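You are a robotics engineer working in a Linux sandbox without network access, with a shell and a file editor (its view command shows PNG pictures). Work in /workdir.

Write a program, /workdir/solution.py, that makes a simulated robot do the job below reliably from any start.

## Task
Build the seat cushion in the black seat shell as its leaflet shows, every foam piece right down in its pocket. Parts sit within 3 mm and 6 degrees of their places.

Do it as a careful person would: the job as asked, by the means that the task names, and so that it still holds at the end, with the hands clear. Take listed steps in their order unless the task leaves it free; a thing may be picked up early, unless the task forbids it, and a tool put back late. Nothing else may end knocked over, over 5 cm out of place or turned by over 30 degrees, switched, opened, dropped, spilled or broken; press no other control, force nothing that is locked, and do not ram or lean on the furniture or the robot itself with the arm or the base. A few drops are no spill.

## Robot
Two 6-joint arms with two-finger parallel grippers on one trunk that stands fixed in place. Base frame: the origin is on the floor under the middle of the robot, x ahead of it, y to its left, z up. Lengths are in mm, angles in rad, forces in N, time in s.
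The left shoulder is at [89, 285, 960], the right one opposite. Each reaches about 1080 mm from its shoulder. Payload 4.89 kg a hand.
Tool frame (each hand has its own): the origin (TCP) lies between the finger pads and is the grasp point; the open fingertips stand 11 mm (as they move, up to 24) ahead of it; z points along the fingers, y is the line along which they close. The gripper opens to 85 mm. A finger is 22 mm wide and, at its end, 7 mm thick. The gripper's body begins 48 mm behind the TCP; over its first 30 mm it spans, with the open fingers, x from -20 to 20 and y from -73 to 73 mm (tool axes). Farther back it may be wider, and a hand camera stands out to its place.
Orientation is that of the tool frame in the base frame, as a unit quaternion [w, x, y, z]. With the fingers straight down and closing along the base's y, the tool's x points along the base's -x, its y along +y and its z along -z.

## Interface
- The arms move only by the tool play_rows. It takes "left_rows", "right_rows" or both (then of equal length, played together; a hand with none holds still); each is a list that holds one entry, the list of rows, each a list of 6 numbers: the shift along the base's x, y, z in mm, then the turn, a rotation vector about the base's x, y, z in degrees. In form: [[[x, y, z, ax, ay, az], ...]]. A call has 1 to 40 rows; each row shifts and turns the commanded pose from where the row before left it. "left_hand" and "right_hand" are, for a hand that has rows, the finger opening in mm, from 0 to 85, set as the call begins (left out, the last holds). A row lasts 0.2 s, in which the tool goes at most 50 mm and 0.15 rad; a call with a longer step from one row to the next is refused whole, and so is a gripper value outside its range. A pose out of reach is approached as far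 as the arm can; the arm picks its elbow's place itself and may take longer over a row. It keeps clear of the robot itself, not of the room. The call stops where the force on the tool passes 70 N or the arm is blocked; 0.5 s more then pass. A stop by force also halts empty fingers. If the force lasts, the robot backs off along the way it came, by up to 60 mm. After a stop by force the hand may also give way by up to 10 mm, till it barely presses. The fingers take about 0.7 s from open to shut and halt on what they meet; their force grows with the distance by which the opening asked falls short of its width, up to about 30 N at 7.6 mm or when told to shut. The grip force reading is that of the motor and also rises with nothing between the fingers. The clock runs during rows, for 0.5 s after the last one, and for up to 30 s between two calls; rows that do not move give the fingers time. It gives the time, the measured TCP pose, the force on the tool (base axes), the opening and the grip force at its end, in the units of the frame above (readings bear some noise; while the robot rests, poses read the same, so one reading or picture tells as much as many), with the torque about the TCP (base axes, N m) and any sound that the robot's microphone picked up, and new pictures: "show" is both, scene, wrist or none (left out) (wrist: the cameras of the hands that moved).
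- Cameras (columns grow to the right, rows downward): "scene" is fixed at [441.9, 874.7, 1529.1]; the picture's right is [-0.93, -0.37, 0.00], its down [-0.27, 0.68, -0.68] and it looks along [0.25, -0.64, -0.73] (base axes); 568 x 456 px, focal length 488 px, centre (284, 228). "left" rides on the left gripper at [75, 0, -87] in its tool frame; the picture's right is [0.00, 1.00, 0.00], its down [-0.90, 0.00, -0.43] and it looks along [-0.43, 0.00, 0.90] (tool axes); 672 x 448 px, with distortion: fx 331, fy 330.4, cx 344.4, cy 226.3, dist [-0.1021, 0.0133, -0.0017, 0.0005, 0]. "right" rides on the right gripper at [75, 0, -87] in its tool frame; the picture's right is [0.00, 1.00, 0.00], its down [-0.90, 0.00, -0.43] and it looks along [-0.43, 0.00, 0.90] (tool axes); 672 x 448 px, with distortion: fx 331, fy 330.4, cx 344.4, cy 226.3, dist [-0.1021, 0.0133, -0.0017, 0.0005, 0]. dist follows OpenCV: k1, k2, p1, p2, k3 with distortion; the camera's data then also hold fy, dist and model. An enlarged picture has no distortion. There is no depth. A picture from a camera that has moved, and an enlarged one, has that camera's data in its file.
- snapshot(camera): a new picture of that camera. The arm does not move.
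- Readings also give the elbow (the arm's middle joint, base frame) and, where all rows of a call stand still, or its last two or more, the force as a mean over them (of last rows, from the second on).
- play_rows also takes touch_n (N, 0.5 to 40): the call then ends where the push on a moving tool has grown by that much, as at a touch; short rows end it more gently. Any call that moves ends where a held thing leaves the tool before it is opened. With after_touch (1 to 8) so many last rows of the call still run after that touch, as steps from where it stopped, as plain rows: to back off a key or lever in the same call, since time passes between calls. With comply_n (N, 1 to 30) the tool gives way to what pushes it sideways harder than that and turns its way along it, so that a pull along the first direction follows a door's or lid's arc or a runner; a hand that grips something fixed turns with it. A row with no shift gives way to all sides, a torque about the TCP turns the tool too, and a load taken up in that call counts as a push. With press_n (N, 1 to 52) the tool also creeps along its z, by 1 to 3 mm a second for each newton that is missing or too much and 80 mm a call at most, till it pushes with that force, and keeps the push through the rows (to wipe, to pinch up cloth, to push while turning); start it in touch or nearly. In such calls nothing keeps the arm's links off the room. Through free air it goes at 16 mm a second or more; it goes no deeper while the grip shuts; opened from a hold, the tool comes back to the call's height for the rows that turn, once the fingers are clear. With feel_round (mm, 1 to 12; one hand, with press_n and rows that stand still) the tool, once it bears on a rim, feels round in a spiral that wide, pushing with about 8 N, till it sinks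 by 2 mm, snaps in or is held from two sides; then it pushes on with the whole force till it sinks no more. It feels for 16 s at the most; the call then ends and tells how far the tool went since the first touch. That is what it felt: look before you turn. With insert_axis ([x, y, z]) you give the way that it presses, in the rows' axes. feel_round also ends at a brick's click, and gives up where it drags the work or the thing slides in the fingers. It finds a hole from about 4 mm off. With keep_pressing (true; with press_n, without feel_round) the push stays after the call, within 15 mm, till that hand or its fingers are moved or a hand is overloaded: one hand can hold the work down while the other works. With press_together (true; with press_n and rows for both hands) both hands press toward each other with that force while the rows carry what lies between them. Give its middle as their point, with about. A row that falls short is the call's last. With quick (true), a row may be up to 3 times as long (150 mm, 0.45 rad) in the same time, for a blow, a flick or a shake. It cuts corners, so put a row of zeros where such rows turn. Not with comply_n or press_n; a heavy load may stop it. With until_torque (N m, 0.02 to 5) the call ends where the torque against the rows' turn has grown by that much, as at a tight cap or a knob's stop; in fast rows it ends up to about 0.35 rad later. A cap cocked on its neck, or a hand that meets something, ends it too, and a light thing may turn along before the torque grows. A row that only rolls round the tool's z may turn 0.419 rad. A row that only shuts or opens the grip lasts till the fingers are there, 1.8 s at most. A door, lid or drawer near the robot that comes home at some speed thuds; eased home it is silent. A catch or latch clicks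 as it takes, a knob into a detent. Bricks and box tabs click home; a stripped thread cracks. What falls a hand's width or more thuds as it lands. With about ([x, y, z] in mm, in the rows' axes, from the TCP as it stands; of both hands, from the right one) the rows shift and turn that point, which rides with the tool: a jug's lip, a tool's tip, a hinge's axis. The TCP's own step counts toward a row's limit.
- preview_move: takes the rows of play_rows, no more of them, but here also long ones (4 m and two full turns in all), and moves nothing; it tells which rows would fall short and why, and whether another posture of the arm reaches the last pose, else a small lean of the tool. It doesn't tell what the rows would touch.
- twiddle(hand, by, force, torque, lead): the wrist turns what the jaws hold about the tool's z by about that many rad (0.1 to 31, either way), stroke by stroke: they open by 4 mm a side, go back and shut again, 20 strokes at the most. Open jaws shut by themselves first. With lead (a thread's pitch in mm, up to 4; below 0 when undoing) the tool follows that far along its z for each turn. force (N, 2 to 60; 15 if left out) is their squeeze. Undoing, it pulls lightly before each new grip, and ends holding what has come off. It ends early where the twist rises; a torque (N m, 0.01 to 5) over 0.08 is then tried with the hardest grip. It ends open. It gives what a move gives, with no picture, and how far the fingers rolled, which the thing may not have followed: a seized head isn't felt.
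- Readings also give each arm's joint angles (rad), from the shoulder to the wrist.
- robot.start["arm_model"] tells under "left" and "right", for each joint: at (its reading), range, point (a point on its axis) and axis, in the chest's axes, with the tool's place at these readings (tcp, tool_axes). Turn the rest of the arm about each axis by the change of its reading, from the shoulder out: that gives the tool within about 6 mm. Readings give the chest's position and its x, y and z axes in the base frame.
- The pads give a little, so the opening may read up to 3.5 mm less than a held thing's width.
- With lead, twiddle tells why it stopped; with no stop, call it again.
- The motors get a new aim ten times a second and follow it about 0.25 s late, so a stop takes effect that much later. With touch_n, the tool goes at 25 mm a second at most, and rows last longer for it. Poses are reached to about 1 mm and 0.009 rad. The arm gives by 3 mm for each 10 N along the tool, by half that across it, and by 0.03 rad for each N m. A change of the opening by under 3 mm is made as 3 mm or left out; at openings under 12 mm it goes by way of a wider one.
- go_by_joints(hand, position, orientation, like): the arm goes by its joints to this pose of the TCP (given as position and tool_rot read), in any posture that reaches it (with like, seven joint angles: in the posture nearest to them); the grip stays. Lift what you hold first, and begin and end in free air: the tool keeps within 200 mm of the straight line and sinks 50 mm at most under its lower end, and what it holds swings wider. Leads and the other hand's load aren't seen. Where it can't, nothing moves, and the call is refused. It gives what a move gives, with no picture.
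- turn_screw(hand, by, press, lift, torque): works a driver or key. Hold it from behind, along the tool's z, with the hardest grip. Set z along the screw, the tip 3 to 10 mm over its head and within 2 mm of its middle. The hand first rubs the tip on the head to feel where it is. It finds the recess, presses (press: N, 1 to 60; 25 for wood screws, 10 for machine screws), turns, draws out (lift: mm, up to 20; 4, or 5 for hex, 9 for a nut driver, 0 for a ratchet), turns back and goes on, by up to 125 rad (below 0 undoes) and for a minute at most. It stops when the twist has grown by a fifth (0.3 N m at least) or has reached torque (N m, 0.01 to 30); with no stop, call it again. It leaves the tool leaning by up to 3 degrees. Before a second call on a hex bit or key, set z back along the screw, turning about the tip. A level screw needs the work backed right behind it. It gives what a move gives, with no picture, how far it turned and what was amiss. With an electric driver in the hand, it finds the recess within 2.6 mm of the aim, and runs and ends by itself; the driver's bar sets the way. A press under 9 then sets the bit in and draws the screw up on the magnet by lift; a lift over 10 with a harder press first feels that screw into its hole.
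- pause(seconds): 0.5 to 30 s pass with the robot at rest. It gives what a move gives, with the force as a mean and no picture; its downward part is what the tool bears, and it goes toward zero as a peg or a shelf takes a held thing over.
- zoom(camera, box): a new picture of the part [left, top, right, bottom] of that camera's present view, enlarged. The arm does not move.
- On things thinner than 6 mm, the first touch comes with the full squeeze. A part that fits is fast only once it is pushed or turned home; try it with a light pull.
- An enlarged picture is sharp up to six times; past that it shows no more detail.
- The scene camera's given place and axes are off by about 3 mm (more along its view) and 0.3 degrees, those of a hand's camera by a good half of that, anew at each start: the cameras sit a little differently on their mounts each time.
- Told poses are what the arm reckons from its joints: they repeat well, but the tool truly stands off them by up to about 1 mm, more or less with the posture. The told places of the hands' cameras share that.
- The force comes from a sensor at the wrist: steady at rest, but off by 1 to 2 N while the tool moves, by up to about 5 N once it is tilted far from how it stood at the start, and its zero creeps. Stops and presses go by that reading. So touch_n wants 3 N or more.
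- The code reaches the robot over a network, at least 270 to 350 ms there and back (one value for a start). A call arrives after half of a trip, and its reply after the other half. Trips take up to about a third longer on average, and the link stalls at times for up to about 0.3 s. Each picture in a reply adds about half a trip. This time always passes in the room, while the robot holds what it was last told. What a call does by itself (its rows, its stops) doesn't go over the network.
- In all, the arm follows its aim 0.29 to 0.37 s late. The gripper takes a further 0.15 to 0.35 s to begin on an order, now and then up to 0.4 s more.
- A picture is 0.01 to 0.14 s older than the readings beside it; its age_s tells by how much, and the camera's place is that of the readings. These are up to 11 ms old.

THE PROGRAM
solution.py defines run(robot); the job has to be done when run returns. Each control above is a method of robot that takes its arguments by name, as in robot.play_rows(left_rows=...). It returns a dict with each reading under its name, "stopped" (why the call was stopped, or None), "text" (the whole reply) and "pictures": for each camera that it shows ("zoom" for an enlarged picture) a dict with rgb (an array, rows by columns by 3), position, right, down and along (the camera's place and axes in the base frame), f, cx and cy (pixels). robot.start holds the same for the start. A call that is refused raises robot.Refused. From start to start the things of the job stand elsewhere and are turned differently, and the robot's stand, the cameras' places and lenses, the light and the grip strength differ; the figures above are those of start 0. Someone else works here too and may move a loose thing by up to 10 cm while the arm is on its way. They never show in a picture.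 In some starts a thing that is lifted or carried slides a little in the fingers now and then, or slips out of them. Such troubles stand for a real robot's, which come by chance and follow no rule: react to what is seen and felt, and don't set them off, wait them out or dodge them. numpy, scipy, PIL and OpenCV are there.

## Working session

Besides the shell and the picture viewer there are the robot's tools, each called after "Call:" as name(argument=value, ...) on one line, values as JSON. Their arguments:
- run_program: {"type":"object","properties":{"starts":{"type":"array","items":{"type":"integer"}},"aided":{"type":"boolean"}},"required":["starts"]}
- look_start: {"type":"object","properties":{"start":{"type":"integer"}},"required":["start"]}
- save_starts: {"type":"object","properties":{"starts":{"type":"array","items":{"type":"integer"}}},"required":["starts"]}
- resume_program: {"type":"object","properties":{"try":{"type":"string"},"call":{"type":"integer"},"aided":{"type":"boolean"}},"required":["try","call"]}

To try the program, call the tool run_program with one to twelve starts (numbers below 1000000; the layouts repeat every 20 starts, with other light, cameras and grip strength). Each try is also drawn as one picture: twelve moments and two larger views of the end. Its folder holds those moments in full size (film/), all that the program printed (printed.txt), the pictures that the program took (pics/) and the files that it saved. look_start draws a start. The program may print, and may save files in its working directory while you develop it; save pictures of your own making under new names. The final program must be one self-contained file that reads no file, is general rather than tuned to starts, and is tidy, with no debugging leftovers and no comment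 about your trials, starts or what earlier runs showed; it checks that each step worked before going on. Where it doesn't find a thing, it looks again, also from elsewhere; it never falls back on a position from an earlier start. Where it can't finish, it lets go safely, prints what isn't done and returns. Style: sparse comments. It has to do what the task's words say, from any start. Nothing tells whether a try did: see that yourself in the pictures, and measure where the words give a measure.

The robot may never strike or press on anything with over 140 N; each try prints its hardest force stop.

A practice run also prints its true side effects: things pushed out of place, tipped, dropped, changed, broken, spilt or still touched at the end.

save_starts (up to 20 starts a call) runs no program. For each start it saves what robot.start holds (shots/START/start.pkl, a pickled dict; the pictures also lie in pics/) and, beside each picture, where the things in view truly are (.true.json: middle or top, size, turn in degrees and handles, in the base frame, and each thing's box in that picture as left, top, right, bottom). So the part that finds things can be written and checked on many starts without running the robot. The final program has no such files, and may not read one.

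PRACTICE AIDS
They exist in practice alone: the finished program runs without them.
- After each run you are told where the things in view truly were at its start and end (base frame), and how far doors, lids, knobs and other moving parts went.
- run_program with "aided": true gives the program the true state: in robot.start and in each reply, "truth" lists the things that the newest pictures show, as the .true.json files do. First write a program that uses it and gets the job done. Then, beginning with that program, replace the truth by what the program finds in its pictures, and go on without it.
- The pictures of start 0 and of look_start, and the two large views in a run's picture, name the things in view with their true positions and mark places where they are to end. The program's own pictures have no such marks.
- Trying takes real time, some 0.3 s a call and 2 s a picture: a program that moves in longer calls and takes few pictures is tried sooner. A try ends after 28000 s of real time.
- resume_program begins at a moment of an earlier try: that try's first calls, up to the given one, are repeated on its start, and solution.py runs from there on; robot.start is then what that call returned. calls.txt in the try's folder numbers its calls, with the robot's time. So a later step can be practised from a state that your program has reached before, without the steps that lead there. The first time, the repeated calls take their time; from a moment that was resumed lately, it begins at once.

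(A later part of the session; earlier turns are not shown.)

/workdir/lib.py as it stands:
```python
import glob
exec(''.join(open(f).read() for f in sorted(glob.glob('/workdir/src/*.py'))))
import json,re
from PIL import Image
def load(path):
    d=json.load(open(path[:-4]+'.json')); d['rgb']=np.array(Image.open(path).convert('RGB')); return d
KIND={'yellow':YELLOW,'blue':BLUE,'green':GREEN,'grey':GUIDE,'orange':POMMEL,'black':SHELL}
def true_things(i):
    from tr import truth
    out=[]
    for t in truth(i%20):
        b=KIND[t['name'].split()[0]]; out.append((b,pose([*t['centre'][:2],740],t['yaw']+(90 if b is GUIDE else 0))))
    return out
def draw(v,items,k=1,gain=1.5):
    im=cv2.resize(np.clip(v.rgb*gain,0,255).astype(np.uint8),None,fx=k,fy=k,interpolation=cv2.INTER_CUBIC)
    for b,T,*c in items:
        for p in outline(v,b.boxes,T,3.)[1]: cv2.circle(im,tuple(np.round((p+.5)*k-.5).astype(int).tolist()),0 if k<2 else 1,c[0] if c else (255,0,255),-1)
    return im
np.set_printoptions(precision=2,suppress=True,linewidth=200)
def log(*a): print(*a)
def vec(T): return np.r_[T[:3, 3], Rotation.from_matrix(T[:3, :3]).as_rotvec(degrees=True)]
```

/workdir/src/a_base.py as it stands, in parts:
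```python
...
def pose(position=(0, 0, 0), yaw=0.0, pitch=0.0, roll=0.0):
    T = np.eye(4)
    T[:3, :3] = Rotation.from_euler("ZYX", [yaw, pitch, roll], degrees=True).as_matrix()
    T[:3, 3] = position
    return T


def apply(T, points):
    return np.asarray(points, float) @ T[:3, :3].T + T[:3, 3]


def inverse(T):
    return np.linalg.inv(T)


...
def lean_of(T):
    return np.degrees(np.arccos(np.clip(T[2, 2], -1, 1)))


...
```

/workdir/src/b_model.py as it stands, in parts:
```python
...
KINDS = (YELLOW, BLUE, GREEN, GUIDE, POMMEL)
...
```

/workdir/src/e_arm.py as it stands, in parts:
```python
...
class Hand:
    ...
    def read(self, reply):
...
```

Call:
run_program(starts=[120,123,124,125,126,128,129,130,131,133,136,139], aided=true)

```text
start 120: the program ran to its end; ended at 715 s after 280 calls; force stops 0; side effects: none; picture: runs/009_start120/film.png
truly, at the start (base frame, mm): black seat shell middle [720.0, 219.0, 748.0], turned -90.0 degrees; green foam cell middle [579.0, 442.0, 768.0], turned 43.0 degrees; blue foam cell middle [698.0, 553.0, 765.0], turned 170.0 degrees; green foam cell middle [904.0, 1.0, 768.0], turned -21.0 degrees; green foam cell middle [904.0, 358.0, 768.0], turned -102.0 degrees; green foam cell middle [716.0, -84.0, 768.0], turned 178.0 degrees; yellow foam cell middle [693.0, 443.0, 762.0], turned 85.0 degrees; blue foam cell middle [903.0, 246.0, 765.0], turned 42.0 degrees; green foam cell middle [931.0, 87.0, 768.0], turned -134.0 degrees; blue foam cell middle [591.0, 550.0, 765.0], turned -41.0 degrees; yellow foam cell middle [892.0, -100.0, 762.0], turned 150.0 degrees; yellow foam cell middle [875.0, 574.0, 762.0], turned 1.0 degrees; blue foam cell middle [848.0, 490.0, 765.0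], turned -135.0 degrees; grey hip guide middle [646.0, -144.0, 781.0], turned -164.0 degrees; grey hip guide middle [807.0, -11.0, 781.0], turned -176.0 degrees; orange knee pommel middle [701.0, 6.0, 782.0], turned 41.0 degrees
truly, at the end (base frame, mm): black seat shell middle [720.0, 219.0, 748.0], turned -90.0 degrees; green foam cell middle [683.0, 306.0, 774.0], turned 1.0 degrees; blue foam cell middle [799.0, 132.0, 771.0], turned -180.0 degrees; green foam cell middle [683.0, 132.0, 774.0], turned 0.0 degrees; green foam cell middle [741.0, 132.0, 774.0], turned -90.0 degrees; green foam cell middle [740.0, 306.0, 774.0], turned -180.0 degrees; yellow foam cell middle [798.0, 248.0, 768.0], turned 90.0 degrees; blue foam cell middle [798.0, 306.0, 771.0], turned 0.0 degrees; green foam cell middle [682.0, 190.0, 774.0], turned -90.0 degrees; blue foam cell middle [682.0, 247.0, 771.0], turned 0.0 degrees; yellow foam cell middle [741.0, 248.0, 768.0], turned -180.0 degrees; yellow foam cell middle [798.0, 190.0, 768.0], turned 0.0 degrees; blue foam cell middle [740.0, 190.0, 771.0], turned -90.0 degrees; grey hip guide middle [769.0, 350.0, 787.0], turned -90.0 degrees; grey hip guide middle [770.0, 88.0, 787.0], turned -90.0 degrees; orange knee pommel middle [632.0, 218.0, 788.0], turned 91.0 degrees

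start 123: the program ran to its end; ended at 742 s after 282 calls; force stops 0; side effects: none; picture: runs/009_start123/film.png
truly, at the start (base frame, mm): black seat shell middle [729.0, 160.0, 748.0], turned -90.0 degrees; green foam cell middle [598.0, 444.0, 768.0], turned 14.0 degrees; blue foam cell middle [917.0, 285.0, 765.0], turned -33.0 degrees; green foam cell middle [933.0, 136.0, 768.0], turned -160.0 degrees; green foam cell middle [886.0, 393.0, 768.0], turned -8.0 degrees; green foam cell middle [584.0, -33.0, 768.0], turned -178.0 degrees; yellow foam cell middle [777.0, 410.0, 762.0], turned 129.0 degrees; blue foam cell middle [685.0, 400.0, 765.0], turned 143.0 degrees; green foam cell middle [1004.0, -111.0, 768.0], turned 2.0 degrees; blue foam cell middle [934.0, 508.0, 765.0], turned -118.0 degrees; yellow foam cell middle [681.0, -60.0, 762.0], turned 81.0 degrees; yellow foam cell middle [679.0, 503.0, 762.0], turned -106.0 degrees; blue foam cell middle [850.0, 545.0, 765.0], turned 79.0 degrees; grey hip guide middle [636.0, -206.0, 781.0], turned -75.0 degrees; grey hip guide middle [821.0, -59.0, 781.0], turned 58.0 degrees; orange knee pommel middle [804.0, -207.0, 782.0], turned 111.0 degrees
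truly, at the end (base frame, mm): black seat shell middle [729.0, 160.0, 748.0], turned -90.0 degrees; green foam cell middle [692.0, 246.0, 774.0], turned 0.0 degrees; blue foam cell middle [808.0, 73.0, 771.0], turned 0.0 degrees; green foam cell middle [692.0, 131.0, 774.0], turned -180.0 degrees; green foam cell middle [750.0, 73.0, 774.0], turned 1.0 degrees; green foam cell middle [750.0, 247.0, 774.0], turned 180.0 degrees; yellow foam cell middle [808.0, 189.0, 768.0], turned 90.0 degrees; blue foam cell middle [808.0, 247.0, 771.0], turned 180.0 degrees; green foam cell middle [692.0, 73.0, 774.0], turned 0.0 degrees; blue foam cell middle [692.0, 189.0, 771.0], turned -90.0 degrees; yellow foam cell middle [808.0, 131.0, 768.0], turned 90.0 degrees; yellow foam cell middle [750.0, 189.0, 768.0], turned -90.0 degrees; blue foam cell middle [750.0, 131.0, 771.0], turned 90.0 degrees; grey hip guide middle [779.0, 291.0, 787.0], turned -90.0 degrees; grey hip guide middle [779.0, 29.0, 787.0], turned 90.0 degrees; orange knee pommel middle [642.0, 160.0, 788.0], turned 90.0 degrees

start 124: the program ran to its end; ended at 922 s after 372 calls; force stops 0; side effects: none; picture: runs/009_start124/film.png
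truly, at the start (base frame, mm): black seat shell middle [445.0, 97.0, 748.0], turned -97.0 degrees; green foam cell middle [364.0, 375.0, 768.0], turned -39.0 degrees; blue foam cell middle [658.0, 225.0, 765.0], turned 173.0 degrees; green foam cell middle [524.0, -270.0, 768.0], turned -17.0 degrees; green foam cell middle [658.0, 329.0, 768.0], turned -97.0 degrees; green foam cell middle [625.0, -128.0, 768.0], turned 107.0 degrees; yellow foam cell middle [476.0, 312.0, 762.0], turned -60.0 degrees; blue foam cell middle [632.0, 135.0, 765.0], turned 145.0 degrees; green foam cell middle [628.0, 55.0, 768.0], turned -93.0 degrees; blue foam cell middle [492.0, 412.0, 765.0], turned 171.0 degrees; yellow foam cell middle [689.0, -277.0, 762.0], turned -111.0 degrees; yellow foam cell middle [580.0, 421.0, 762.0], turned 167.0 degrees; blue foam cell middle [516.0, 494.0, 765.0], turned 179.0 degrees; grey hip guide middle [425.0, -131.0, 781.0], turned 64.0 degrees; grey hip guide middle [439.0, -246.0, 781.0], turned 157.0 degrees; orange knee pommel middle [531.0, -185.0, 782.0], turned -138.0 degrees
truly, at the end (base frame, mm): black seat shell middle [446.0, 97.0, 748.0], turned -97.0 degrees; green foam cell middle [406.0, 73.0, 774.0], turned -6.0 degrees; blue foam cell middle [515.0, 1.0, 771.0], turned 173.0 degrees; green foam cell middle [399.0, 15.0, 774.0], turned -97.0 degrees; green foam cell middle [420.0, 187.0, 774.0], turned -97.0 degrees; green foam cell middle [457.0, 8.0, 774.0], turned 83.0 degrees; yellow foam cell middle [528.0, 117.0, 768.0], turned -96.0 degrees; blue foam cell middle [535.0, 174.0, 771.0], turned 173.0 degrees; green foam cell middle [478.0, 181.0, 774.0], turned -97.0 degrees; blue foam cell middle [413.0, 129.0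, 771.0], turned 173.0 degrees; yellow foam cell middle [471.0, 123.0, 768.0], turned -97.0 degrees; yellow foam cell middle [522.0, 59.0, 768.0], turned 173.0 degrees; blue foam cell middle [464.0, 66.0, 771.0], turned 173.0 degrees; grey hip guide middle [510.0, 221.0, 787.0], turned 83.0 degrees; grey hip guide middle [480.0, -39.0, 787.0], turned 84.0 degrees; orange knee pommel middle [359.0, 107.0, 788.0], turned -97.0 degrees

start 125: the program ran to its end; ended at 971 s after 390 calls; force stops 0; side effects: none; picture: runs/009_start125/film.png
truly, at the start (base frame, mm): black seat shell middle [471.0, 111.0, 748.0], turned -89.0 degrees; green foam cell middle [340.0, 334.0, 768.0], turned 32.0 degrees; blue foam cell middle [540.0, 381.0, 765.0], turned -61.0 degrees; green foam cell middle [567.0, -111.0, 768.0], turned -18.0 degrees; green foam cell middle [673.0, 490.0, 768.0], turned 47.0 degrees; yellow foam cell middle [651.0, 140.0, 762.0], turned -145.0 degrees; blue foam cell middle [432.0, 372.0, 765.0], turned -126.0 degrees; green foam cell middle [803.0, -179.0, 768.0], turned -1.0 degrees; blue foam cell middle [346.0, 487.0, 765.0], turned -153.0 degrees; yellow foam cell middle [530.0, -266.0, 762.0], turned 81.0 degrees; yellow foam cell middle [533.0, 511.0, 762.0], turned 141.0 degrees; blue foam cell middle [629.0, 376.0, 765.0], turned 17.0 degrees; grey hip guide middle [318.0, 17.0, 781.0], turned -176.0 degrees; grey hip guide middle [595.0, -183.0, 781.0], turned -80.0 degrees; cushion leaflet middle [810.0, 168.0, 873.0], turned -91.0 degrees; green valve carton middle [585.0, -360.0, 749.0], turned -95.0 degrees
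truly, at the end (base frame, mm): black seat shell middle [470.0, 111.0, 748.0], turned -89.0 degrees; green foam cell middle [492.0, 25.0, 774.0], turned 1.0 degrees; blue foam cell middle [547.0, 199.0, 771.0], turned -89.0 degrees; green foam cell middle [432.0, 197.0, 774.0], turned -89.0 degrees; green foam cell middle [434.0, 82.0, 774.0], turned 91.0 degrees; green foam cell middle [490.0, 199.0, 774.0], turned -89.0 degrees; yellow foam cell middle [549.0, 141.0, 768.0], turned -179.0 degrees; blue foam cell middle [551.0, 25.0, 771.0], turned -89.0 degrees; green foam cell middle [435.0, 24.0, 774.0], turned 1.0 degrees; blue foam cell middle [433.0, 140.0, 771.0], turned -179.0 degrees; yellow foam cell middle [549.0, 84.0, 768.0], turned 91.0 degrees; yellow foam cell middle [491.0, 140.0, 768.0], turned -179.0 degrees; blue foam cell middle [491.0, 83.0, 771.0], turned 1.0 degrees; grey hip guide middle [522.0, -19.0, 787.0], turned -89.0 degrees; grey hip guide middle [518.0, 243.0, 787.0], turned -89.0 degrees; orange knee pommel middle [383.0, 110.0, 788.0], turned 91.0 degrees
truly, parts that move: white spares box inner wall turns from 90 (shut) to 0 (open) degrees: -0 at the start, -0 to -0 on the way, -0 at the end; white spares box front wall turns from 90 (shut) to 0 (open) degrees: -0 at the start, -0 to -0 on the way, -0 at the end

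start 126: the program ran to its end; ended at 676 s after 273 calls; force stops 0; side effects: none; picture: runs/009_start126/film.png
truly, at the start (base frame, mm): black seat shell middle [511.0, 113.0, 748.0], turned -91.0 degrees; green foam cell middle [402.0, 490.0, 768.0], turned 137.0 degrees; blue foam cell middle [549.0, 316.0, 765.0], turned -98.0 degrees; green foam cell middle [525.0, -96.0, 768.0], turned -112.0 degrees; green foam cell middle [622.0, 357.0, 768.0], turned -92.0 degrees; green foam cell middle [321.0, -59.0, 768.0], turned -96.0 degrees; yellow foam cell middle [483.0, 473.0, 762.0], turned 93.0 degrees; blue foam cell middle [356.0, 360.0, 765.0], turned 71.0 degrees; green foam cell middle [383.0, -170.0, 768.0], turned -168.0 degrees; blue foam cell middle [351.0, 247.0, 765.0], turned 92.0 degrees; yellow foam cell middle [628.0, -153.0, 762.0], turned -71.0 degrees; yellow foam cell middle [327.0, 70.0, 762.0], turned -163.0 degrees; blue foam cell middle [589.0, 495.0, 765.0], turned -55.0 degrees; grey hip guide middle [627.0, -269.0, 781.0], turned -131.0 degrees; grey hip guide middle [476.0, -207.0, 781.0], turned 170.0 degrees; orange knee pommel middle [738.0, -232.0, 782.0], turned -73.0 degrees
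truly, at the end (base frame, mm): black seat shell middle [511.0, 113.0, 748.0], turned -91.0 degrees; green foam cell middle [472.0, 27.0, 774.0], turned 179.0 degrees; blue foam cell middle [588.0, 24.0, 771.0], turned -91.0 degrees; green foam cell middle [533.0, 199.0, 774.0], turned -92.0 degrees; green foam cell middle [473.0, 84.0, 774.0], turned -91.0 degrees; green foam cell middle [530.0, 26.0, 774.0], turned -91.0 degrees; yellow foam cell middle [533.0, 141.0, 768.0], turned 89.0 degrees; blue foam cell middle [531.0, 84.0, 771.0], turned 89.0 degrees; green foam cell middle [476.0, 201.0, 774.0], turned 179.0 degrees; blue foam cell middle [592.0, 198.0, 771.0], turned 88.0 degrees; yellow foam cell middle [589.0, 82.0, 768.0], turned -91.0 degrees; yellow foam cell middle [591.0, 140.0, 768.0], turned 178.0 degrees; blue foam cell middle [475.0, 143.0, 771.0], turned -91.0 degrees; grey hip guide middle [563.0, 242.0, 787.0], turned -91.0 degrees; grey hip guide middle [557.0, -19.0, 787.0], turned 89.0 degrees; orange knee pommel middle [424.0, 115.0, 788.0], turned 89.0 degrees

start 128: the program ran to its end; ended at 666 s after 257 calls; force stops 0; side effects: none; picture: runs/009_start128/film.png
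truly, at the start (base frame, mm): black seat shell middle [726.0, 156.0, 748.0], turned -97.0 degrees; green foam cell middle [551.0, 53.0, 768.0], turned -79.0 degrees; blue foam cell middle [533.0, 272.0, 765.0], turned -139.0 degrees; green foam cell middle [536.0, -49.0, 768.0], turned -148.0 degrees; green foam cell middle [863.0, 528.0, 768.0], turned 14.0 degrees; green foam cell middle [828.0, -192.0, 768.0], turned 86.0 degrees; yellow foam cell middle [835.0, 402.0, 762.0], turned 62.0 degrees; blue foam cell middle [622.0, 453.0, 765.0], turned 107.0 degrees; green foam cell middle [659.0, -192.0, 768.0], turned 91.0 degrees; blue foam cell middle [556.0, 541.0, 765.0], turned -35.0 degrees; yellow foam cell middle [522.0, 175.0, 762.0], turned 149.0 degrees; yellow foam cell middle [742.0, 387.0, 762.0], turned -96.0 degrees; blue foam cell middle [769.0, 542.0, 765.0], turned 142.0 degrees; grey hip guide middle [744.0, -124.0, 781.0], turned -157.0 degrees; grey hip guide middle [562.0, -162.0, 781.0], turned 63.0 degrees; orange knee pommel middle [905.0, -157.0, 782.0], turned 172.0 degrees
truly, at the end (base frame, mm): black seat shell middle [726.0, 156.0, 748.0], turned -97.0 degrees; green foam cell middle [757.0, 240.0, 774.0], turned -97.0 degrees; blue foam cell middle [815.0, 233.0, 771.0], turned 173.0 degrees; green foam cell middle [737.0, 67.0, 774.0], turned 173.0 degrees; green foam cell middle [686.0, 131.0, 774.0], turned -7.0 degrees; green foam cell middle [679.0, 75.0, 774.0], turned 84.0 degrees; yellow foam cell middle [801.0, 118.0, 768.0], turned 83.0 degrees; blue foam cell middle [794.0, 60.0, 771.0], turned 83.0 degrees; green foam cell middle [700.0, 247.0, 774.0], turned 84.0 degrees; blue foam cell middle [743.0, 125.0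, 771.0], turned -7.0 degrees; yellow foam cell middle [751.0, 182.0, 768.0], turned 173.0 degrees; yellow foam cell middle [808.0, 175.0, 768.0], turned -97.0 degrees; blue foam cell middle [693.0, 189.0, 771.0], turned 173.0 degrees; grey hip guide middle [760.0, 20.0, 787.0], turned -97.0 degrees; grey hip guide middle [791.0, 281.0, 787.0], turned 83.0 degrees; orange knee pommel middle [639.0, 167.0, 788.0], turned -97.0 degrees

start 129: the program ran to its end; ended at 890 s after 353 calls; force stops 0; side effects: none; picture: runs/009_start129/film.png
truly, at the start (base frame, mm): black seat shell middle [626.0, 177.0, 748.0], turned -89.0 degrees; green foam cell middle [491.0, 387.0, 768.0], turned 180.0 degrees; blue foam cell middle [677.0, 507.0, 765.0], turned 35.0 degrees; green foam cell middle [825.0, -82.0, 768.0], turned 36.0 degrees; green foam cell middle [508.0, 538.0, 768.0], turned -157.0 degrees; green foam cell middle [489.0, -32.0, 768.0], turned 155.0 degrees; yellow foam cell middle [466.0, 307.0, 762.0], turned 4.0 degrees; blue foam cell middle [803.0, 276.0, 765.0], turned -139.0 degrees; green foam cell middle [824.0, 138.0, 768.0], turned -69.0 degrees; blue foam cell middle [567.0, 396.0, 765.0], turned 70.0 degrees; yellow foam cell middle [606.0, -100.0, 762.0], turned -99.0 degrees; yellow foam cell middle [718.0, 416.0, 762.0], turned 119.0 degrees; blue foam cell middle [815.0, 474.0, 765.0], turned -121.0 degrees; grey hip guide middle [838.0, -219.0, 781.0], turned -54.0 degrees; grey hip guide middle [692.0, -173.0, 781.0], turned 92.0 degrees; orange knee pommel middle [720.0, -82.0, 782.0], turned 94.0 degrees
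truly, at the end (base frame, mm): black seat shell middle [626.0, 177.0, 748.0], turned -89.0 degrees; green foam cell middle [648.0, 91.0, 774.0], turned -179.0 degrees; blue foam cell middle [647.0, 149.0, 771.0], turned 1.0 degrees; green foam cell middle [590.0, 90.0, 774.0], turned 1.0 degrees; green foam cell middle [589.0, 148.0, 774.0], turned -179.0 degrees; green foam cell middle [587.0, 264.0, 774.0], turned -179.0 degrees; yellow foam cell middle [704.0, 208.0, 768.0], turned 1.0 degrees; blue foam cell middle [706.0, 92.0, 771.0], turned -179.0 degrees; green foam cell middle [645.0, 265.0, 774.0], turned -89.0 degrees; blue foam cell middle [703.0, 265.0, 771.0], turned 91.0 degrees; yellow foam cell middle [646.0, 207.0, 768.0], turned -89.0 degrees; yellow foam cell middle [705.0, 150.0, 768.0], turned 90.0 degrees; blue foam cell middle [588.0, 205.0, 771.0], turned -89.0 degrees; grey hip guide middle [678.0, 47.0, 787.0], turned -89.0 degrees; grey hip guide middle [674.0, 309.0, 787.0], turned 91.0 degrees; orange knee pommel middle [538.0, 175.0, 788.0], turned 91.0 degrees

start 130: the program ran to its end; ended at 620 s after 246 calls; force stops 0; side effects: none; picture: runs/009_start130/film.png
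truly, at the start (base frame, mm): black seat shell middle [479.0, 110.0, 748.0], turned -90.0 degrees; green foam cell middle [322.0, 212.0, 768.0], turned 81.0 degrees; blue foam cell middle [455.0, 333.0, 765.0], turned 177.0 degrees; green foam cell middle [760.0, -265.0, 768.0], turned 84.0 degrees; green foam cell middle [497.0, 416.0, 768.0], turned 102.0 degrees; green foam cell middle [399.0, -110.0, 768.0], turned -109.0 degrees; yellow foam cell middle [347.0, 384.0, 762.0], turned 112.0 degrees; blue foam cell middle [651.0, 240.0, 765.0], turned -58.0 degrees; green foam cell middle [625.0, -163.0, 768.0], turned -122.0 degrees; blue foam cell middle [347.0, 478.0, 765.0], turned -93.0 degrees; yellow foam cell middle [445.0, -249.0, 762.0], turned -32.0 degrees; yellow foam cell middle [607.0, 408.0, 762.0], turned 176.0 degrees; blue foam cell middle [646.0, 60.0, 765.0], turned 72.0 degrees; grey hip guide middle [332.0, -218.0, 781.0], turned 36.0 degrees; grey hip guide middle [536.0, -239.0, 781.0], turned -19.0 degrees; orange knee pommel middle [481.0, -116.0, 782.0], turned 154.0 degrees
truly, at the end (base frame, mm): black seat shell middle [479.0, 110.0, 748.0], turned -90.0 degrees; green foam cell middle [500.0, 23.0, 774.0], turned 90.0 degrees; blue foam cell middle [442.0, 139.0, 771.0], turned 180.0 degrees; green foam cell middle [442.0, 23.0, 774.0], turned 90.0 degrees; green foam cell middle [442.0, 81.0, 774.0], turned 90.0 degrees; green foam cell middle [500.0, 197.0, 774.0], turned -90.0 degrees; yellow foam cell middle [558.0, 139.0, 768.0], turned 90.0 degrees; blue foam cell middle [500.0, 81.0, 771.0], turned -90.0 degrees; green foam cell middle [442.0, 197.0, 774.0], turned -90.0 degrees; blue foam cell middle [558.0, 23.0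, 771.0], turned -89.0 degrees; yellow foam cell middle [558.0, 81.0, 768.0], turned 0.0 degrees; yellow foam cell middle [500.0, 139.0, 768.0], turned 180.0 degrees; blue foam cell middle [558.0, 197.0, 771.0], turned 90.0 degrees; grey hip guide middle [529.0, -21.0, 787.0], turned -90.0 degrees; orange knee pommel middle [392.0, 110.0, 788.0], turned -90.0 degrees; white spares box right front ear middle [362.0, -531.0, 741.0], turned to -0.0 degrees (shut 90.0, open 0.0)
truly, parts that move: white spares box right front ear turns from 90 (shut) to 0 (open) degrees: -0 at the start, -0 to -0 on the way, -0 at the end

start 131: the program ran to its end; ended at 1017 s after 402 calls; force stops 0; side effects: none; picture: runs/009_start131/film.png
truly, at the start (base frame, mm): black seat shell middle [517.0, 205.0, 748.0], turned -90.0 degrees; green foam cell middle [388.0, 451.0, 768.0], turned -115.0 degrees; blue foam cell middle [485.0, 443.0, 765.0], turned -104.0 degrees; green foam cell middle [398.0, -127.0, 768.0], turned -130.0 degrees; green foam cell middle [643.0, 555.0, 768.0], turned 125.0 degrees; green foam cell middle [403.0, -22.0, 768.0], turned 28.0 degrees; yellow foam cell middle [585.0, 443.0, 762.0], turned 131.0 degrees; blue foam cell middle [680.0, 369.0, 765.0], turned -178.0 degrees; green foam cell middle [677.0, -107.0, 768.0], turned -65.0 degrees; blue foam cell middle [477.0, 581.0, 765.0], turned -35.0 degrees; yellow foam cell middle [774.0, -108.0, 762.0], turned -94.0 degrees; yellow foam cell middle [684.0, 440.0, 762.0], turned -95.0 degrees; blue foam cell middle [387.0, 537.0, 765.0], turned 56.0 degrees; grey hip guide middle [511.0, -53.0, 781.0], turned 58.0 degrees; grey hip guide middle [652.0, -1.0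, 781.0], turned -61.0 degrees; orange knee pommel middle [706.0, 297.0, 782.0], turned -159.0 degrees
truly, at the end (base frame, mm): black seat shell middle [517.0, 205.0, 748.0], turned -90.0 degrees; green foam cell middle [480.0, 177.0, 774.0], turned -90.0 degrees; blue foam cell middle [596.0, 291.0, 771.0], turned -90.0 degrees; green foam cell middle [481.0, 292.0, 774.0], turned -90.0 degrees; green foam cell middle [479.0, 119.0, 774.0], turned 90.0 degrees; green foam cell middle [537.0, 118.0, 774.0], turned 0.0 degrees; yellow foam cell middle [596.0, 176.0, 768.0], turned 90.0 degrees; blue foam cell middle [480.0, 234.0, 771.0], turned -90.0 degrees; green foam cell middle [538.0, 292.0, 774.0], turned -90.0 degrees; blue foam cell middle [595.0, 118.0, 771.0], turned 0.0 degrees; yellow foam cell middle [538.0, 234.0, 768.0], turned -90.0 degrees; yellow foam cell middle [596.0, 233.0, 768.0], turned -90.0 degrees; blue foam cell middle [538.0, 176.0, 771.0], turned 90.0 degrees; grey hip guide middle [567.0, 336.0, 787.0], turned 90.0 degrees; grey hip guide middle [566.0, 74.0, 787.0], turned -91.0 degrees; orange knee pommel middle [430.0, 206.0, 788.0], turned -91.0 degrees

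start 133: the program ran to its end; ended at 593 s after 239 calls; force stops 0; side effects: none; picture: runs/009_start133/film.png
truly, at the start (base frame, mm): black seat shell middle [535.0, 208.0, 748.0], turned 167.0 degrees; green foam cell middle [410.0, 449.0, 768.0], turned -128.0 degrees; blue foam cell middle [694.0, 556.0, 765.0], turned -143.0 degrees; green foam cell middle [408.0, -160.0, 768.0], turned -77.0 degrees; green foam cell middle [511.0, 553.0, 768.0], turned -131.0 degrees; green foam cell middle [526.0, -9.0, 768.0], turned -73.0 degrees; yellow foam cell middle [506.0, 452.0, 762.0], turned -96.0 degrees; blue foam cell middle [640.0, 417.0, 765.0], turned -20.0 degrees; green foam cell middle [802.0, -66.0, 768.0], turned -108.0 degrees; blue foam cell middle [398.0, 555.0, 765.0], turned 131.0 degrees; yellow foam cell middle [502.0, -154.0, 762.0], turned 132.0 degrees; yellow foam cell middle [606.0, 497.0, 762.0], turned -88.0 degrees; blue foam cell middle [599.0, 596.0, 765.0], turned -21.0 degrees; grey hip guide middle [425.0, -72.0, 781.0], turned -88.0 degrees; grey hip guide middle [609.0, -162.0, 781.0], turned -91.0 degrees; orange knee pommel middle [676.0, -91.0, 782.0], turned -80.0 degrees
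truly, at the end (base frame, mm): black seat shell middle [535.0, 208.0, 748.0], turned 167.0 degrees; green foam cell middle [446.0, 206.0, 774.0], turned -103.0 degrees; blue foam cell middle [502.0, 193.0, 771.0], turned 167.0 degrees; green foam cell middle [628.0, 224.0, 774.0], turned -103.0 degrees; green foam cell middle [515.0, 250.0, 774.0], turned -103.0 degrees; green foam cell middle [615.0, 168.0, 774.0], turned -102.0 degrees; yellow foam cell middle [490.0, 137.0, 768.0], turned -103.0 degrees; blue foam cell middle [602.0, 112.0, 771.0], turned -13.0 degrees; green foam cell middle [459.0, 263.0, 774.0], turned -103.0 degrees; blue foam cell middle [572.0, 237.0, 771.0], turned 77.0 degrees; yellow foam cell middle [559.0, 181.0, 768.0], turned 167.0 degrees; yellow foam cell middle [546.0, 124.0, 768.0], turned -103.0 degrees; blue foam cell middle [433.0, 150.0, 771.0], turned -13.0 degrees; grey hip guide middle [651.0, 130.0, 787.0], turned -13.0 degrees; grey hip guide middle [396.0, 188.0, 787.0], turned -13.0 degrees; orange knee pommel middle [555.0, 293.0, 788.0], turned 167.0 degrees

start 136: the program ran to its end; ended at 611 s after 243 calls; force stops 0; side effects: none; picture: runs/009_start136/film.png
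truly, at the start (base frame, mm): black seat shell middle [438.0, 136.0, 748.0], turned -97.0 degrees; green foam cell middle [446.0, 372.0, 768.0], turned -85.0 degrees; blue foam cell middle [688.0, 472.0, 765.0], turned -162.0 degrees; green foam cell middle [395.0, -129.0, 768.0], turned -37.0 degrees; green foam cell middle [524.0, 387.0, 768.0], turned -169.0 degrees; green foam cell middle [366.0, -226.0, 768.0], turned 106.0 degrees; yellow foam cell middle [644.0, 173.0, 762.0], turned 117.0 degrees; blue foam cell middle [358.0, 491.0, 765.0], turned 132.0 degrees; green foam cell middle [622.0, 69.0, 768.0], turned 105.0 degrees; blue foam cell middle [461.0, 494.0, 765.0], turned -170.0 degrees; yellow foam cell middle [483.0, -230.0, 762.0], turned -136.0 degrees; yellow foam cell middle [649.0, 335.0, 762.0], turned 166.0 degrees; blue foam cell middle [566.0, 495.0, 765.0], turned 174.0 degrees; grey hip guide middle [548.0, -121.0, 781.0], turned 33.0 degrees; grey hip guide middle [631.0, -47.0, 781.0], turned -8.0 degrees; orange knee pommel middle [643.0, -269.0, 782.0], turned 0.0 degrees
truly, at the end (base frame, mm): black seat shell middle [438.0, 136.0, 748.0], turned -97.0 degrees; green foam cell middle [449.0, 47.0, 774.0], turned -97.0 degrees; blue foam cell middle [455.0, 105.0, 771.0], turned 173.0 degrees; green foam cell middle [412.0, 227.0, 774.0], turned -7.0 degrees; green foam cell middle [398.0, 111.0, 774.0], turned 173.0 degrees; green foam cell middle [391.0, 54.0, 774.0], turned 83.0 degrees; yellow foam cell middle [513.0, 98.0, 768.0], turned 83.0 degrees; blue foam cell middle [405.0, 169.0, 771.0], turned 83.0 degrees; green foam cell middle [469.0, 220.0, 774.0], turned 173.0 degrees; blue foam cell middle [527.0,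 213.0, 771.0], turned 173.0 degrees; yellow foam cell middle [463.0, 162.0, 768.0], turned 173.0 degrees; yellow foam cell middle [520.0, 155.0, 768.0], turned 173.0 degrees; blue foam cell middle [506.0, 40.0, 771.0], turned 173.0 degrees; grey hip guide middle [503.0, 260.0, 787.0], turned 83.0 degrees; grey hip guide middle [473.0, 0.0, 787.0], turned -97.0 degrees; orange knee pommel middle [352.0, 146.0, 788.0], turned 83.0 degrees

start 139: the program ran to its end; ended at 797 s after 327 calls; force stops 0; side effects: none; picture: runs/009_start139/film.png
truly, at the start (base frame, mm): black seat shell middle [536.0, 236.0, 748.0], turned -1.0 degrees; green foam cell middle [406.0, 459.0, 768.0], turned -92.0 degrees; blue foam cell middle [445.0, 641.0, 765.0], turned 110.0 degrees; green foam cell middle [587.0, 70.0, 768.0], turned -110.0 degrees; green foam cell middle [506.0, 399.0, 768.0], turned 173.0 degrees; green foam cell middle [556.0, -9.0, 768.0], turned -82.0 degrees; yellow foam cell middle [460.0, 550.0, 762.0], turned -41.0 degrees; blue foam cell middle [579.0, 559.0, 765.0], turned -92.0 degrees; green foam cell middle [713.0, -103.0, 768.0], turned 95.0 degrees; blue foam cell middle [658.0, 460.0, 765.0], turned 171.0 degrees; yellow foam cell middle [619.0, -99.0, 762.0], turned 108.0 degrees; yellow foam cell middle [618.0, 639.0, 762.0], turned 21.0 degrees; blue foam cell middle [735.0, 571.0, 765.0], turned 73.0 degrees; grey hip guide middle [377.0, -72.0, 781.0], turned -13.0 degrees; grey hip guide middle [725.0, -19.0, 781.0], turned -67.0 degrees; orange knee pommel middle [448.0, -75.0, 782.0], turned 77.0 degrees
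truly, at the end (base frame, mm): black seat shell middle [536.0, 236.0, 748.0], turned -1.0 degrees; green foam cell middle [564.0, 199.0, 774.0], turned -91.0 degrees; blue foam cell middle [565.0, 257.0, 771.0], turned 89.0 degrees; green foam cell middle [623.0, 255.0, 774.0], turned -91.0 degrees; green foam cell middle [450.0, 260.0, 774.0], turned 179.0 degrees; green foam cell middle [449.0, 202.0, 774.0], turned -91.0 degrees; yellow foam cell middle [509.0, 316.0, 768.0], turned -2.0 degrees; blue foam cell middle [625.0, 313.0, 771.0], turned -91.0 degrees; green foam cell middle [622.0, 197.0, 774.0], turned 179.0 degrees; blue foam cell middle [451.0, 318.0, 771.0], turned 179.0 degrees; yellow foam cell middle [507.0, 258.0, 768.0], turned 89.0 degrees; yellow foam cell middle [567.0, 315.0, 768.0], turned -1.0 degrees; blue foam cell middle [507.0, 200.0, 771.0], turned 89.0 degrees; grey hip guide middle [668.0, 283.0, 787.0], turned -1.0 degrees; grey hip guide middle [407.0, 290.0, 787.0], turned -1.0 degrees; orange knee pommel middle [534.0, 149.0, 788.0], turned -1.0 degrees
```

```bash
cd /workdir; cat > summ.py <<'EOF'
import sys,glob,re
for r in sorted(glob.glob(f'runs/{sys.argv[1]}*')):
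    L=open(r+'/log.txt').read().split('\n'); t=0; ev=[]
    for l in L:
        if l.startswith('  pic'): t=round(float(l.split()[2]))
        if l.startswith(('DROP','SKIP','refind','!')): ev.append(f'{t}:'+re.sub(r'\s+',' ',l)[:60])
        if 'stopped' in l and 'touch' not in l and 'left the tool' not in l: ev.append(f'{t}:'+l.strip()[:70])
    c=lambda s:sum(l.startswith(s) for l in L)
    print(r[5:],'plans',c('plan'),'shut',c('   shut'),'depth',c('   depth'),'down',c('   set down'),'|','; '.join(ev))
EOF
python summ.py 009
cat > t2.py <<'EOF'
from lib import *
import pickle,glob
K={k.colour:k for k in KINDS}
def held_truth(r):
    k=K[r['load'][0]]; T=r['T']@r['load'][1]; mid=apply(T,[0,0,k.height/2])
    c=[t for t in r['truth'] if t['name'].startswith(k.colour)]
    t=min(c,key=lambda t:np.linalg.norm(t['centre']-mid)); return t
if __name__=='__main__':
  for run in sorted(glob.glob('runs/009*')):
    R=pickle.load(open(run+'/rec.pkl','rb')); ref=None; out=[]
    for r in R:
        if r['load'] and r['truth']:
            t=held_truth(r); loc=apply(inverse(r['T']),t['centre'])
            if r['who']=='pick': ref=loc; prev=(0,0)
            elif ref is not None:
                d=loc-ref
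                if abs(d[2]-prev[0])>1.7 or abs(d[0]-prev[1])>2 or t['tilt']-lean_of(r['T']@pose(pitch=180))>3: out.append(f"{r['t']:.0f}{r['load'][0][:2]}{d.round(1).tolist()}t{t['tilt']}")
                prev=(d[2],d[0])
    print(run[5:],' '.join(out))
EOF
python t2.py
```

```text
009_start120 plans 19 shut 18 depth 15 down 3 | 
009_start123 plans 19 shut 18 depth 15 down 2 | 279:DROPPED blue cell [834.9 470.8 890.1 -8.72 -0.25]
009_start124 plans 21 shut 19 depth 37 down 4 | 
009_start125 plans 21 shut 20 depth 39 down 5 | 
009_start126 plans 17 shut 16 depth 21 down 1 | 
009_start128 plans 17 shut 16 depth 15 down 1 | 
009_start129 plans 22 shut 19 depth 25 down 6 | 
009_start130 plans 17 shut 15 depth 16 down 0 | 
009_start131 plans 23 shut 22 depth 34 down 6 | 870:DROPPED hip guide [701. -91.5 926.1 -0.23 -0.12]
009_start133 plans 16 shut 15 depth 15 down 0 | 
009_start136 plans 17 shut 15 depth 15 down 0 | 
009_start139 plans 20 shut 19 depth 27 down 2 | 710:DROPPED knee pommel [481.9 11.1 920. 46.01 -0.15]; 738:DROPPED knee pommel [495.4 42.3 920.8 34.55 0.11]
009_start120 
009_start123 432bl[0.4, -0.0, 6.5]t1 549gr[0.8, -0.6, 2.3]t2 628gr[0.2, -0.3, 3.2]t0
009_start124 
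009_start125 
009_start126 
009_start128 
009_start129 119ye[0.5, -1.1, 3.4]t0 262bl[0.5, -0.2, 5.3]t1
009_start130 
009_start131 49bl[0.9, -0.6, 5.9]t3 55bl[0.2, -0.3, 5.9]t6 62bl[0.3, 0.2, 5.2]t6 68bl[0.6, 0.2, 5.9]t6 81bl[0.1, -0.4, 5.6]t6 87bl[0.9, -0.2, 5.8]t6 94bl[0.4, 0.0, 5.7]t6 238bl[-0.5, -0.3, 2.2]t2 542bl[-0.3, 0.1, 7.6]t3 547bl[-0.2, -0.4, 8.1]t7 553bl[-0.3, -0.2, 7.6]t6 560bl[-0.4, 0.1, 8.1]t6 565bl[-0.7, -0.5, 8.1]t6 571bl[-0.4, -0.1, 7.4]t5 578bl[-0.3, 0.3, 8.0]t5 586bl[-0.9, -0.1, 7.8]t6 660gr[-0.4, -0.6, 2.6]t1
009_start133 
009_start136 
009_start139 640gr[-0.0, 0.6, 7.6]t1
```

```bash
cd /workdir; cat > t3.py <<'EOF'
from t2 import *
for run in sorted(glob.glob('runs/009*')):
    R=pickle.load(open(run+'/rec.pkl','rb')); E={}
    for a,b in zip(R,R[1:]):
        if a['load'] and a['truth']:
            t=held_truth(a); k=K[a['load'][0]]
            if a['who']=='pick': E.setdefault((a['hand'],'pick'),[]).append([*(apply(a['T']@a['load'][1],[0,0,k.height/2])-t['centre']),lean_of(a['T']@a['load'][1]),t['tilt']])
            elif b['load'] and b['who']=='insert' and a['who']=='insert': E.setdefault((a['hand'],'ins'),[]).append([*(apply(a['T']@b['load'][1],[0,0,k.height/2])-t['centre']),lean_of(a['T']@b['load'][1]),t['tilt']])
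    D=[float(re.findall(r'-?\d+\.?\d*(?:e-?\d+)?',l)[2]) for l in open(run+'/log.txt') if 'depth' in l]
    print(run[9:],'level',R[-1]['shell'][2,3].round(1),*[f'{k[1]} {np.median(v,0).round(1)} sd{np.std(v,0).round(1)[[0,2]]}' for k,v in E.items() if k[0]=='left'],'depth',np.percentile(D,[0,25,50,75,100]).round(1))
EOF
python t3.py; grep -A22 -m3 "plan" runs/009_start124/log.txt | tail -32 | cut -c1-130; tail -75 runs/009_start130/log.txt | grep -v "seat\|shell" | head -40 | cut -c1-130
```

```text
start120 level 739.5 pick [-1.2 -0.5 -1.9  0.2  0. ] sd[0.4 0.4] ins [-1.7 -0.5 -1.6  0.4  0. ] sd[0.5 0.5] depth [-0.5  0.1  0.5  1.1  1.4]
start123 level 740.1 pick [ 2.3  0.1 -1.3  0.1  0. ] sd[0.4 0.4] ins [ 2.2 -0.9 -0.9  0.5  0. ] sd[0.7 0.8] depth [-1.7 -0.2  0.2  1.2  2.8]
start124 level 741.0 pick [ 0.1  0.4 -0.4  0.2  0. ] sd[0.5 0.3] ins [-0.4 -0.5  0.3  0.6  0. ] sd[1.4 2. ] depth [-1.6  1.   5.   6.6 12.7]
start125 level 737.4 pick [ 1.2  0.2 -4.2  0.2  0. ] sd[0.5 0.2] ins [-0.1 -2.  -2.4  0.8  6. ] sd[3.4 2.5] depth [-1.6  1.5  3.7  5.6  7.8]
start126 level 739.4 pick [-0.3  0.1 -2.3  0.1  0. ] sd[0.5 0.1] ins [-1.   1.1 -1.8  0.6  0. ] sd[1.8 1.9] depth [-1.3  0.2  1.2  6.8 11.6]
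start128 level 740.4 pick [ 1.1 -0.1 -1.2  0.2  0. ] sd[0.6 0.4] ins [ 1.2  1.6 -0.8  0.8  0. ] sd[0.4 0.6] depth [-1.1 -0.3  0.9  1.4  2.6]
start129 level 738.6 pick [ 0.  -0.2 -3.1  0.2  0. ] sd[0.5 0.4] ins [-0.3  0.3 -2.4  0.9  0. ] sd[2.  2.3] depth [-1.3 -0.1  0.7  7.4 13. ]
start130 level 741.2 pick [-0.3 -0.1 -0.8  0.2  0. ] sd[0.5 0.2] ins [-0.6  0.1 -0.3  0.7  0. ] sd[2.3 1. ] depth [-1.7  0.3  0.6  1.3 12. ]
start131 level 745.4 pick [-3.   0.4  3.7  0.2  0. ] sd[0.9 0.3] ins [-5.3 -0.4  6.6  0.5  3. ] sd[1.8 1.8] depth [-1.7  0.9  4.1  4.9 12.8]
start133 level 738.9 pick [-1.4  0.5 -3.   0.2  0. ] sd[0.8 0.5] ins [-2.3 -0.4 -2.4  0.7  0. ] sd[0.6 0.6] depth [-0.8  0.2  0.5  1.4  2.4]
start136 level 738.6 pick [ 0.2  0.4 -3.3  0.1  0. ] sd[0.7 0.1] ins [ 0.3 -0.4 -2.9  0.4  0. ] sd[0.3 0.3] depth [-1.1 -0.2  0.1  0.8  1.5]
start139 level 742.7 pick [-1.1  0.   0.1  0.2  0. ] sd[0.7 0.4] ins [-1.6 -1.7  1.   1.   0. ] sd[1.5 1.5] depth [-1.2 -0.1  1.4  4.4  5.1]
  pic left 89.2 insert [526.85 117.17 808.03  -6.96   0.27]
   load [-0.07 -0.2   0.27  0.03 -0.52 -0.19] 0.97 87 w 26.4
   shell [ 0.1   0.3  -0.65  0.03  0.08 -0.05] 0.88 276 [0.09 0.07 0.12 0.1  0.05 0.05]
   over [ 0.46 -0.24 15.12 -0.07  0.01]
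   stopped: stopped in row 10 (left hand): touch [528.   117.2  790.1   -6.88  -0.13] 26.4 [ 0.  -0.4  1. ]
   depth [ 0.36  0.06 -0.08 -0.07  0.13] [ 0.  -0.4  1. ]
  pic left 99.8 fill [528.   117.2  880.1   -6.88  -0.13]
   shell [-0.06 -0.28  0.24  0.06  0.11  0.03] 0.89 406 [0.1  0.09 0.14 0.12 0.08 0.06]
   seat yellow [-0.18  1.18 -0.48  1.61 -0.03  0.05] 1.0 82 (np.float64(1.0), 1.0, 0.0)
plan yellow cell ('left', array([579.74, 420.47, 784.16, -12.28,   0.  ]), True, np.float64(1.59))
  pic left 103.1 observe [579.74 420.47 874.16 -12.28   0.  ]
  pic left 108.6 pick [582.27 419.25 784.87 -12.55   0.  ]
   low [-2.43  0.27 -1.08  0.    0.    0.26] 0.91 133
   shut 26.4 28.7
  pic left 116.1 pick [579.73 420.19 784.75 -12.54   0.01]
  pic left 120.0 insert [520.04  59.16 892.73  -6.83   0.  ]
   load [ 0.35 -1.38  0.22 -0.02 -0.16  0.1 ] 0.88 78 w 26.4
   shell [ 0.52  0.13  0.16  0.11  0.11 -0.01] 0.9 365 [0.1  0.09 0.15 0.13 0.08 0.05]
  pic left 125.8 insert [520.05  59.99 810.51  -6.94  -0.16]
   load [-0.34  0.26  0.67  0.02 -0.34 -0.13] 0.99 89 w 26.4
   shell [ 0.1   0.13 -0.64  0.01  0.02 -0.01] 0.76 302 [0.09 0.07 0.13 0.1  0.06 0.05]
   over [ 0.36  0.75 14.2  -0.07 -0.08]
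   stopped: stopped in row 10 (left hand): touch [521.    60.1  792.8   -6.88  -0.58] 26.4 [ 0.  -0.5  0.8]
   depth [ 0.26  0.55  0.6  -0.07 -0.08] [ 0.  -0.5  0.8]
  pic left 136.4 fill [521.    60.1  882.8   -6.88  -0.58]
   shell [-0.07 -0.16  0.29  0.02  0.07  0.05] 0.86 455 [0.1  0.09 0.14 0.12 0.07 0.05]
   seat yellow [-0.26  1.14 -0.24  1.63 -0.07 -0.15] 1.0 82 (np.float64(1.0), 1.0, 0.0)
plan blue cell ('left', array([657.11, 224.24, 783.79,  -7.46,   0.  ]), True, np.float64(1.13))
  pic left 139.3 observe [657.11 224.24 873.79  -7.46   0.  ]
  pic left 145.8 pick [658.07 224.95 783.88  -7.27   0.  ]
   low [-0.02 -0.12 -0.1   0.    0.   -0.08] 0.96 145
   shut 25.7 29.6
  pic right 581.8 pick [ 479.25 -115.27  813.41  -26.02   -0.27]
  pic right 587.1 insert [390.47 107.99 920.44  89.99   0.  ]
   load [ 0.65 -1.49  0.56  0.04 -0.43  0.22] 0.99 95 w 31.9
  pic right 593.0 insert [392.15 107.48 837.88  89.79  -0.43]
   load [-0.04  0.09  0.23  0.04 -0.04  0.03] 0.98 93 w 31.9
   over [ 0.36  0.05 15.48 -0.06  0.15]
   stopped: stopped in row 10 (right hand): touch [392.3  108.1  819.2   89.68  -0.24] 31.9 [0.2 0.2 1.5]
   depth [ 0.46  0.35  0.08 -0.06  0.23] [0.2 0.2 1.5]
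  pic right 603.5 fill [392.3  108.1  909.2   89.68  -0.24]
  pic right 607.6 build [460.24 107.97 971.17   0.     0.  ]
  pic right 613.5 build [456.94 108.5  971.17  60.     0.  ]
```

```bash
cd /workdir; cat > t4.py <<'EOF'
import re,glob
for run in sorted(glob.glob('runs/009*')):
    L=open(run+'/log.txt').read().split('\n'); out=[]; last=-99
    for i,l in enumerate(L):
        if l.startswith('plan'): kind=l[5:11]; first=True
        if l.startswith('  pic'): t=l.split()[2]; hand=l.split()[1]; aim=l[l.index('['):]
        if 'depth' in l:
            z=float(re.findall(r'-?\d+\.?\d*',l)[2])
            if z>3 and first: print(run[14:],t,kind,hand[0],re.sub(r'\s+',' ',aim),z,re.sub(r'\s+',' ',L[i-4][7:]),'|',re.sub(r'\s+',' ',L[i-3][8:62]))
            first=False
EOF
python t4.py; grep -n "plan" runs/009_start130/log.txt | tail -5 | cut -c1-100; grep "seat" runs/009_start130/log.txt | tail -15 | sed 's/np.float64//' | cut -c1-90 | tail -4
```

```text
124 351.8 green  l [419.46 188.46 808.53 -6.59 -0.33] 6.36  [-0.14 -0.02 3.77 0.31 -6.26 0.47] 0.79 72 w 25.1 |  [ 0.32 0.27 -0.67 0.08 -0.06 -0.05] 0.51 147 [0.12 
124 543.0 green  l [412.24 72.51 803.1 -6.24 -8.48] 7.05  [-0.03 -0.54 -1.57 0.2 1.6 0.12] 0.98 87 w 25.1 |  [ 0.39 0.37 -0.96 0.1 0.14 0.01] 0.79 320 [0.09 
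124 660.4 green  r [397.22 15.59 809.99 -6.87 -0.31] 11.28  [ 0.31 -0.17 5.04 -0.03 -13.98 0.05] 0.8 72 w 25.1 |  [ 0.37 0.57 -0.7 -0.07 0.03 -0.06] 0.77 277 [0.1 
124 738.4 green  r [397.01 15.38 810.48 -6.88 -0.08] 10.28  [ 0.35 -0.21 4.67 -0.01 -13.63 0. ] 0.8 73 w 25.1 |  [ 0.25 0.57 -0.79 -0.06 0.03 -0.05] 0.76 279 [0.1 
125 290.0 blue c l [481.35 83.47 807.09 1.01 18.28] 3.72  [-0.47 0.32 0.05 -0.63 0.51 2.15] 0.92 93 w 25.5 |  [ 0.12 0.93 -0.82 -0.05 0.07 0.02] 0.71 340 [0.08 
125 369.5 blue c l [499.31 83.12 800.51 1.74 -7.6 ] 6.75  [-0.17 0.19 -0.52 0.14 0.64 0.41] 0.97 91 w 26.2 |  [-0.34 -0.57 -1.29 -0.01 0.1 -0.04] 0.72 332 [0.08 
125 447.1 blue c l [499.66 82.72 798.54 0.8 -8.99] 7.6  [ 0.21 -0.36 -1.61 0.35 1.69 -0.02] 0.96 88 w 25.8 |  [-0.04 -0.66 -1.45 -0.03 0.08 -0.03] 0.7 311 [0.08 0
125 526.0 blue c l [499.4 82.67 799.42 0.95 -9.03] 7.68  [ 0.39 -0.44 -1.06 0.29 1.34 -0.25] 0.96 90 w 25.8 |  [ 0.28 -0.56 -1.43 -0.04 0.08 -0. ] 0.67 314 [0.08 
126 348.9 green  l [474.6 200.71 808.6 -1.21 -0.54] 9.36  [ -0.01 0.18 4.48 0. -10.7 -0.07] 0.79 71 w 26.4 |  [ 0.24 0.48 -0.98 -0.04 -0.01 -0.07] 0.52 152 [0.11 
129 380.6 green  l [586.9 263.63 806.67 1.37 -0.01] 8.25  [-0.13 0.24 5.08 0.04 -9.71 0.16] 0.79 70 w 24.0 |  [ 0.01 0.07 -0.89 0.03 -0.03 -0.06] 0.5 145 [0.11 0
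129 453.9 green  l [587.83 263.68 807.13 1.16 -1.07] 9.94  [ 0.31 0.09 4.62 0.03 -12.25 0.24] 0.79 71 w 24.4 |  [ 0.08 0.02 -1.07 0.04 -0.01 -0.04] 0.52 148 [0.11 
130 363.6 green  l [442.68 196.42 810.24 0.15 -1.28] 11.95  [ 0.31 0.04 4.82 0.03 -15.66 0.23] 0.8 72 w 25.2 |  [-0.16 -0.07 -1.53 0.04 -0.03 -0.01] 0.51 148 [0.12 
131 55.3 blue c l [595.14 291.97 816.64 0.03 -2.27] 4.55  [ 0.03 0.13 0.02 0.1 -0.27 0.03] 0.99 90 w 26.4 |  [ 0.09 0.26 -0.98 0.32 -0.01 0.01] 0.95 174 [0.09 
131 244.0 blue c l [592.98 117.69 814.39 -0.04 -1.46] 3.31  [-0.32 -0.15 0.43 0.09 -0.87 0.23] 1.0 91 w 26.4 |  [ 0.09 0.21 -0.96 0.15 -0.01 0.03] 0.63 236 [0.09 
131 547.4 blue c l [481.81 234.19 817.3 -0.4 -3.82] 5.81  [-0.21 0.16 -0.27 0.07 0.98 0.16] 1.0 93 w 26.0 |  [-0.18 0.16 -0.61 -0.02 0.06 -0.02] 0.59 247 [0.09 
131 698.0 green  l [476.52 118.67 815.52 -0.21 -0.6 ] 12.81  [ 0.51 -0.41 5.51 -0.01 -16.85 0.03] 0.8 73 w 25.6 |  [ 0.02 0.17 -0.83 0.13 -0.04 0.04] 0.64 242 [0.1 
139 373.2 blue c l [505.08 200.9 809.3 -0.72 1.87] 3.63  [ 0.72 0.5 1.56 0.75 -5.72 0.73] 0.91 85 w 24.8 |  [-0.18 0.17 -1.45 0.06 -0.2 0.07] 0.69 446 [0.08 
139 449.8 blue c l [504.61 200.4 810.43 -0.99 1.19] 3.33  [ 0.22 0.06 1.58 0.77 -4.9 0.69] 0.95 87 w 24.8 |  [-0.21 0.08 -1.68 0.02 -0.12 0.1 ] 0.7 469 [0.08 0
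204:plan green cell ('left', array([496.38, 416.6 , 784.9 ,  11.7 ,   0.  ]), True, np.float64(1.44)
222:plan green cell ('right', array([ 757.82, -263.78,  785.94,   -6.25,    0.  ]), True, np.float64
240:plan hip guide ('right', array([ 331.6 , -218.05,  813.74,  -54.2 ,    0.  ]), True, np.float64(
257:plan hip guide ('right', array([ 535.4 , -239.1 ,  813.99,   70.76,    0.  ]), True, np.float64(
275:plan knee pommel ('right', array([ 477.62, -115.33,  813.57,  -26.09,    0.  ]), True, np.float6
   seat green [ 0.57 -0.42 -2.32 -0.66  0.02 -0.09] 0.97 67 ((1.0), 1.0, 0.0)
   seat grey [ 0.73  1.3  -0.95  0.89 -0.39  0.54] 0.91 62 ((1.0), 0.7436805367469788, 0.0
   seat grey [ 0.32 -0.88 -1.84 -0.47  0.02 -0.36] 0.71 84 ((1.0), 0.7948054671287537, 0.0
   seat orange [-0.65 -0.53 -0.85 -0.64  0.16  0.89] 0.91 59 ((1.0), 0.9920215606689453, 0
```

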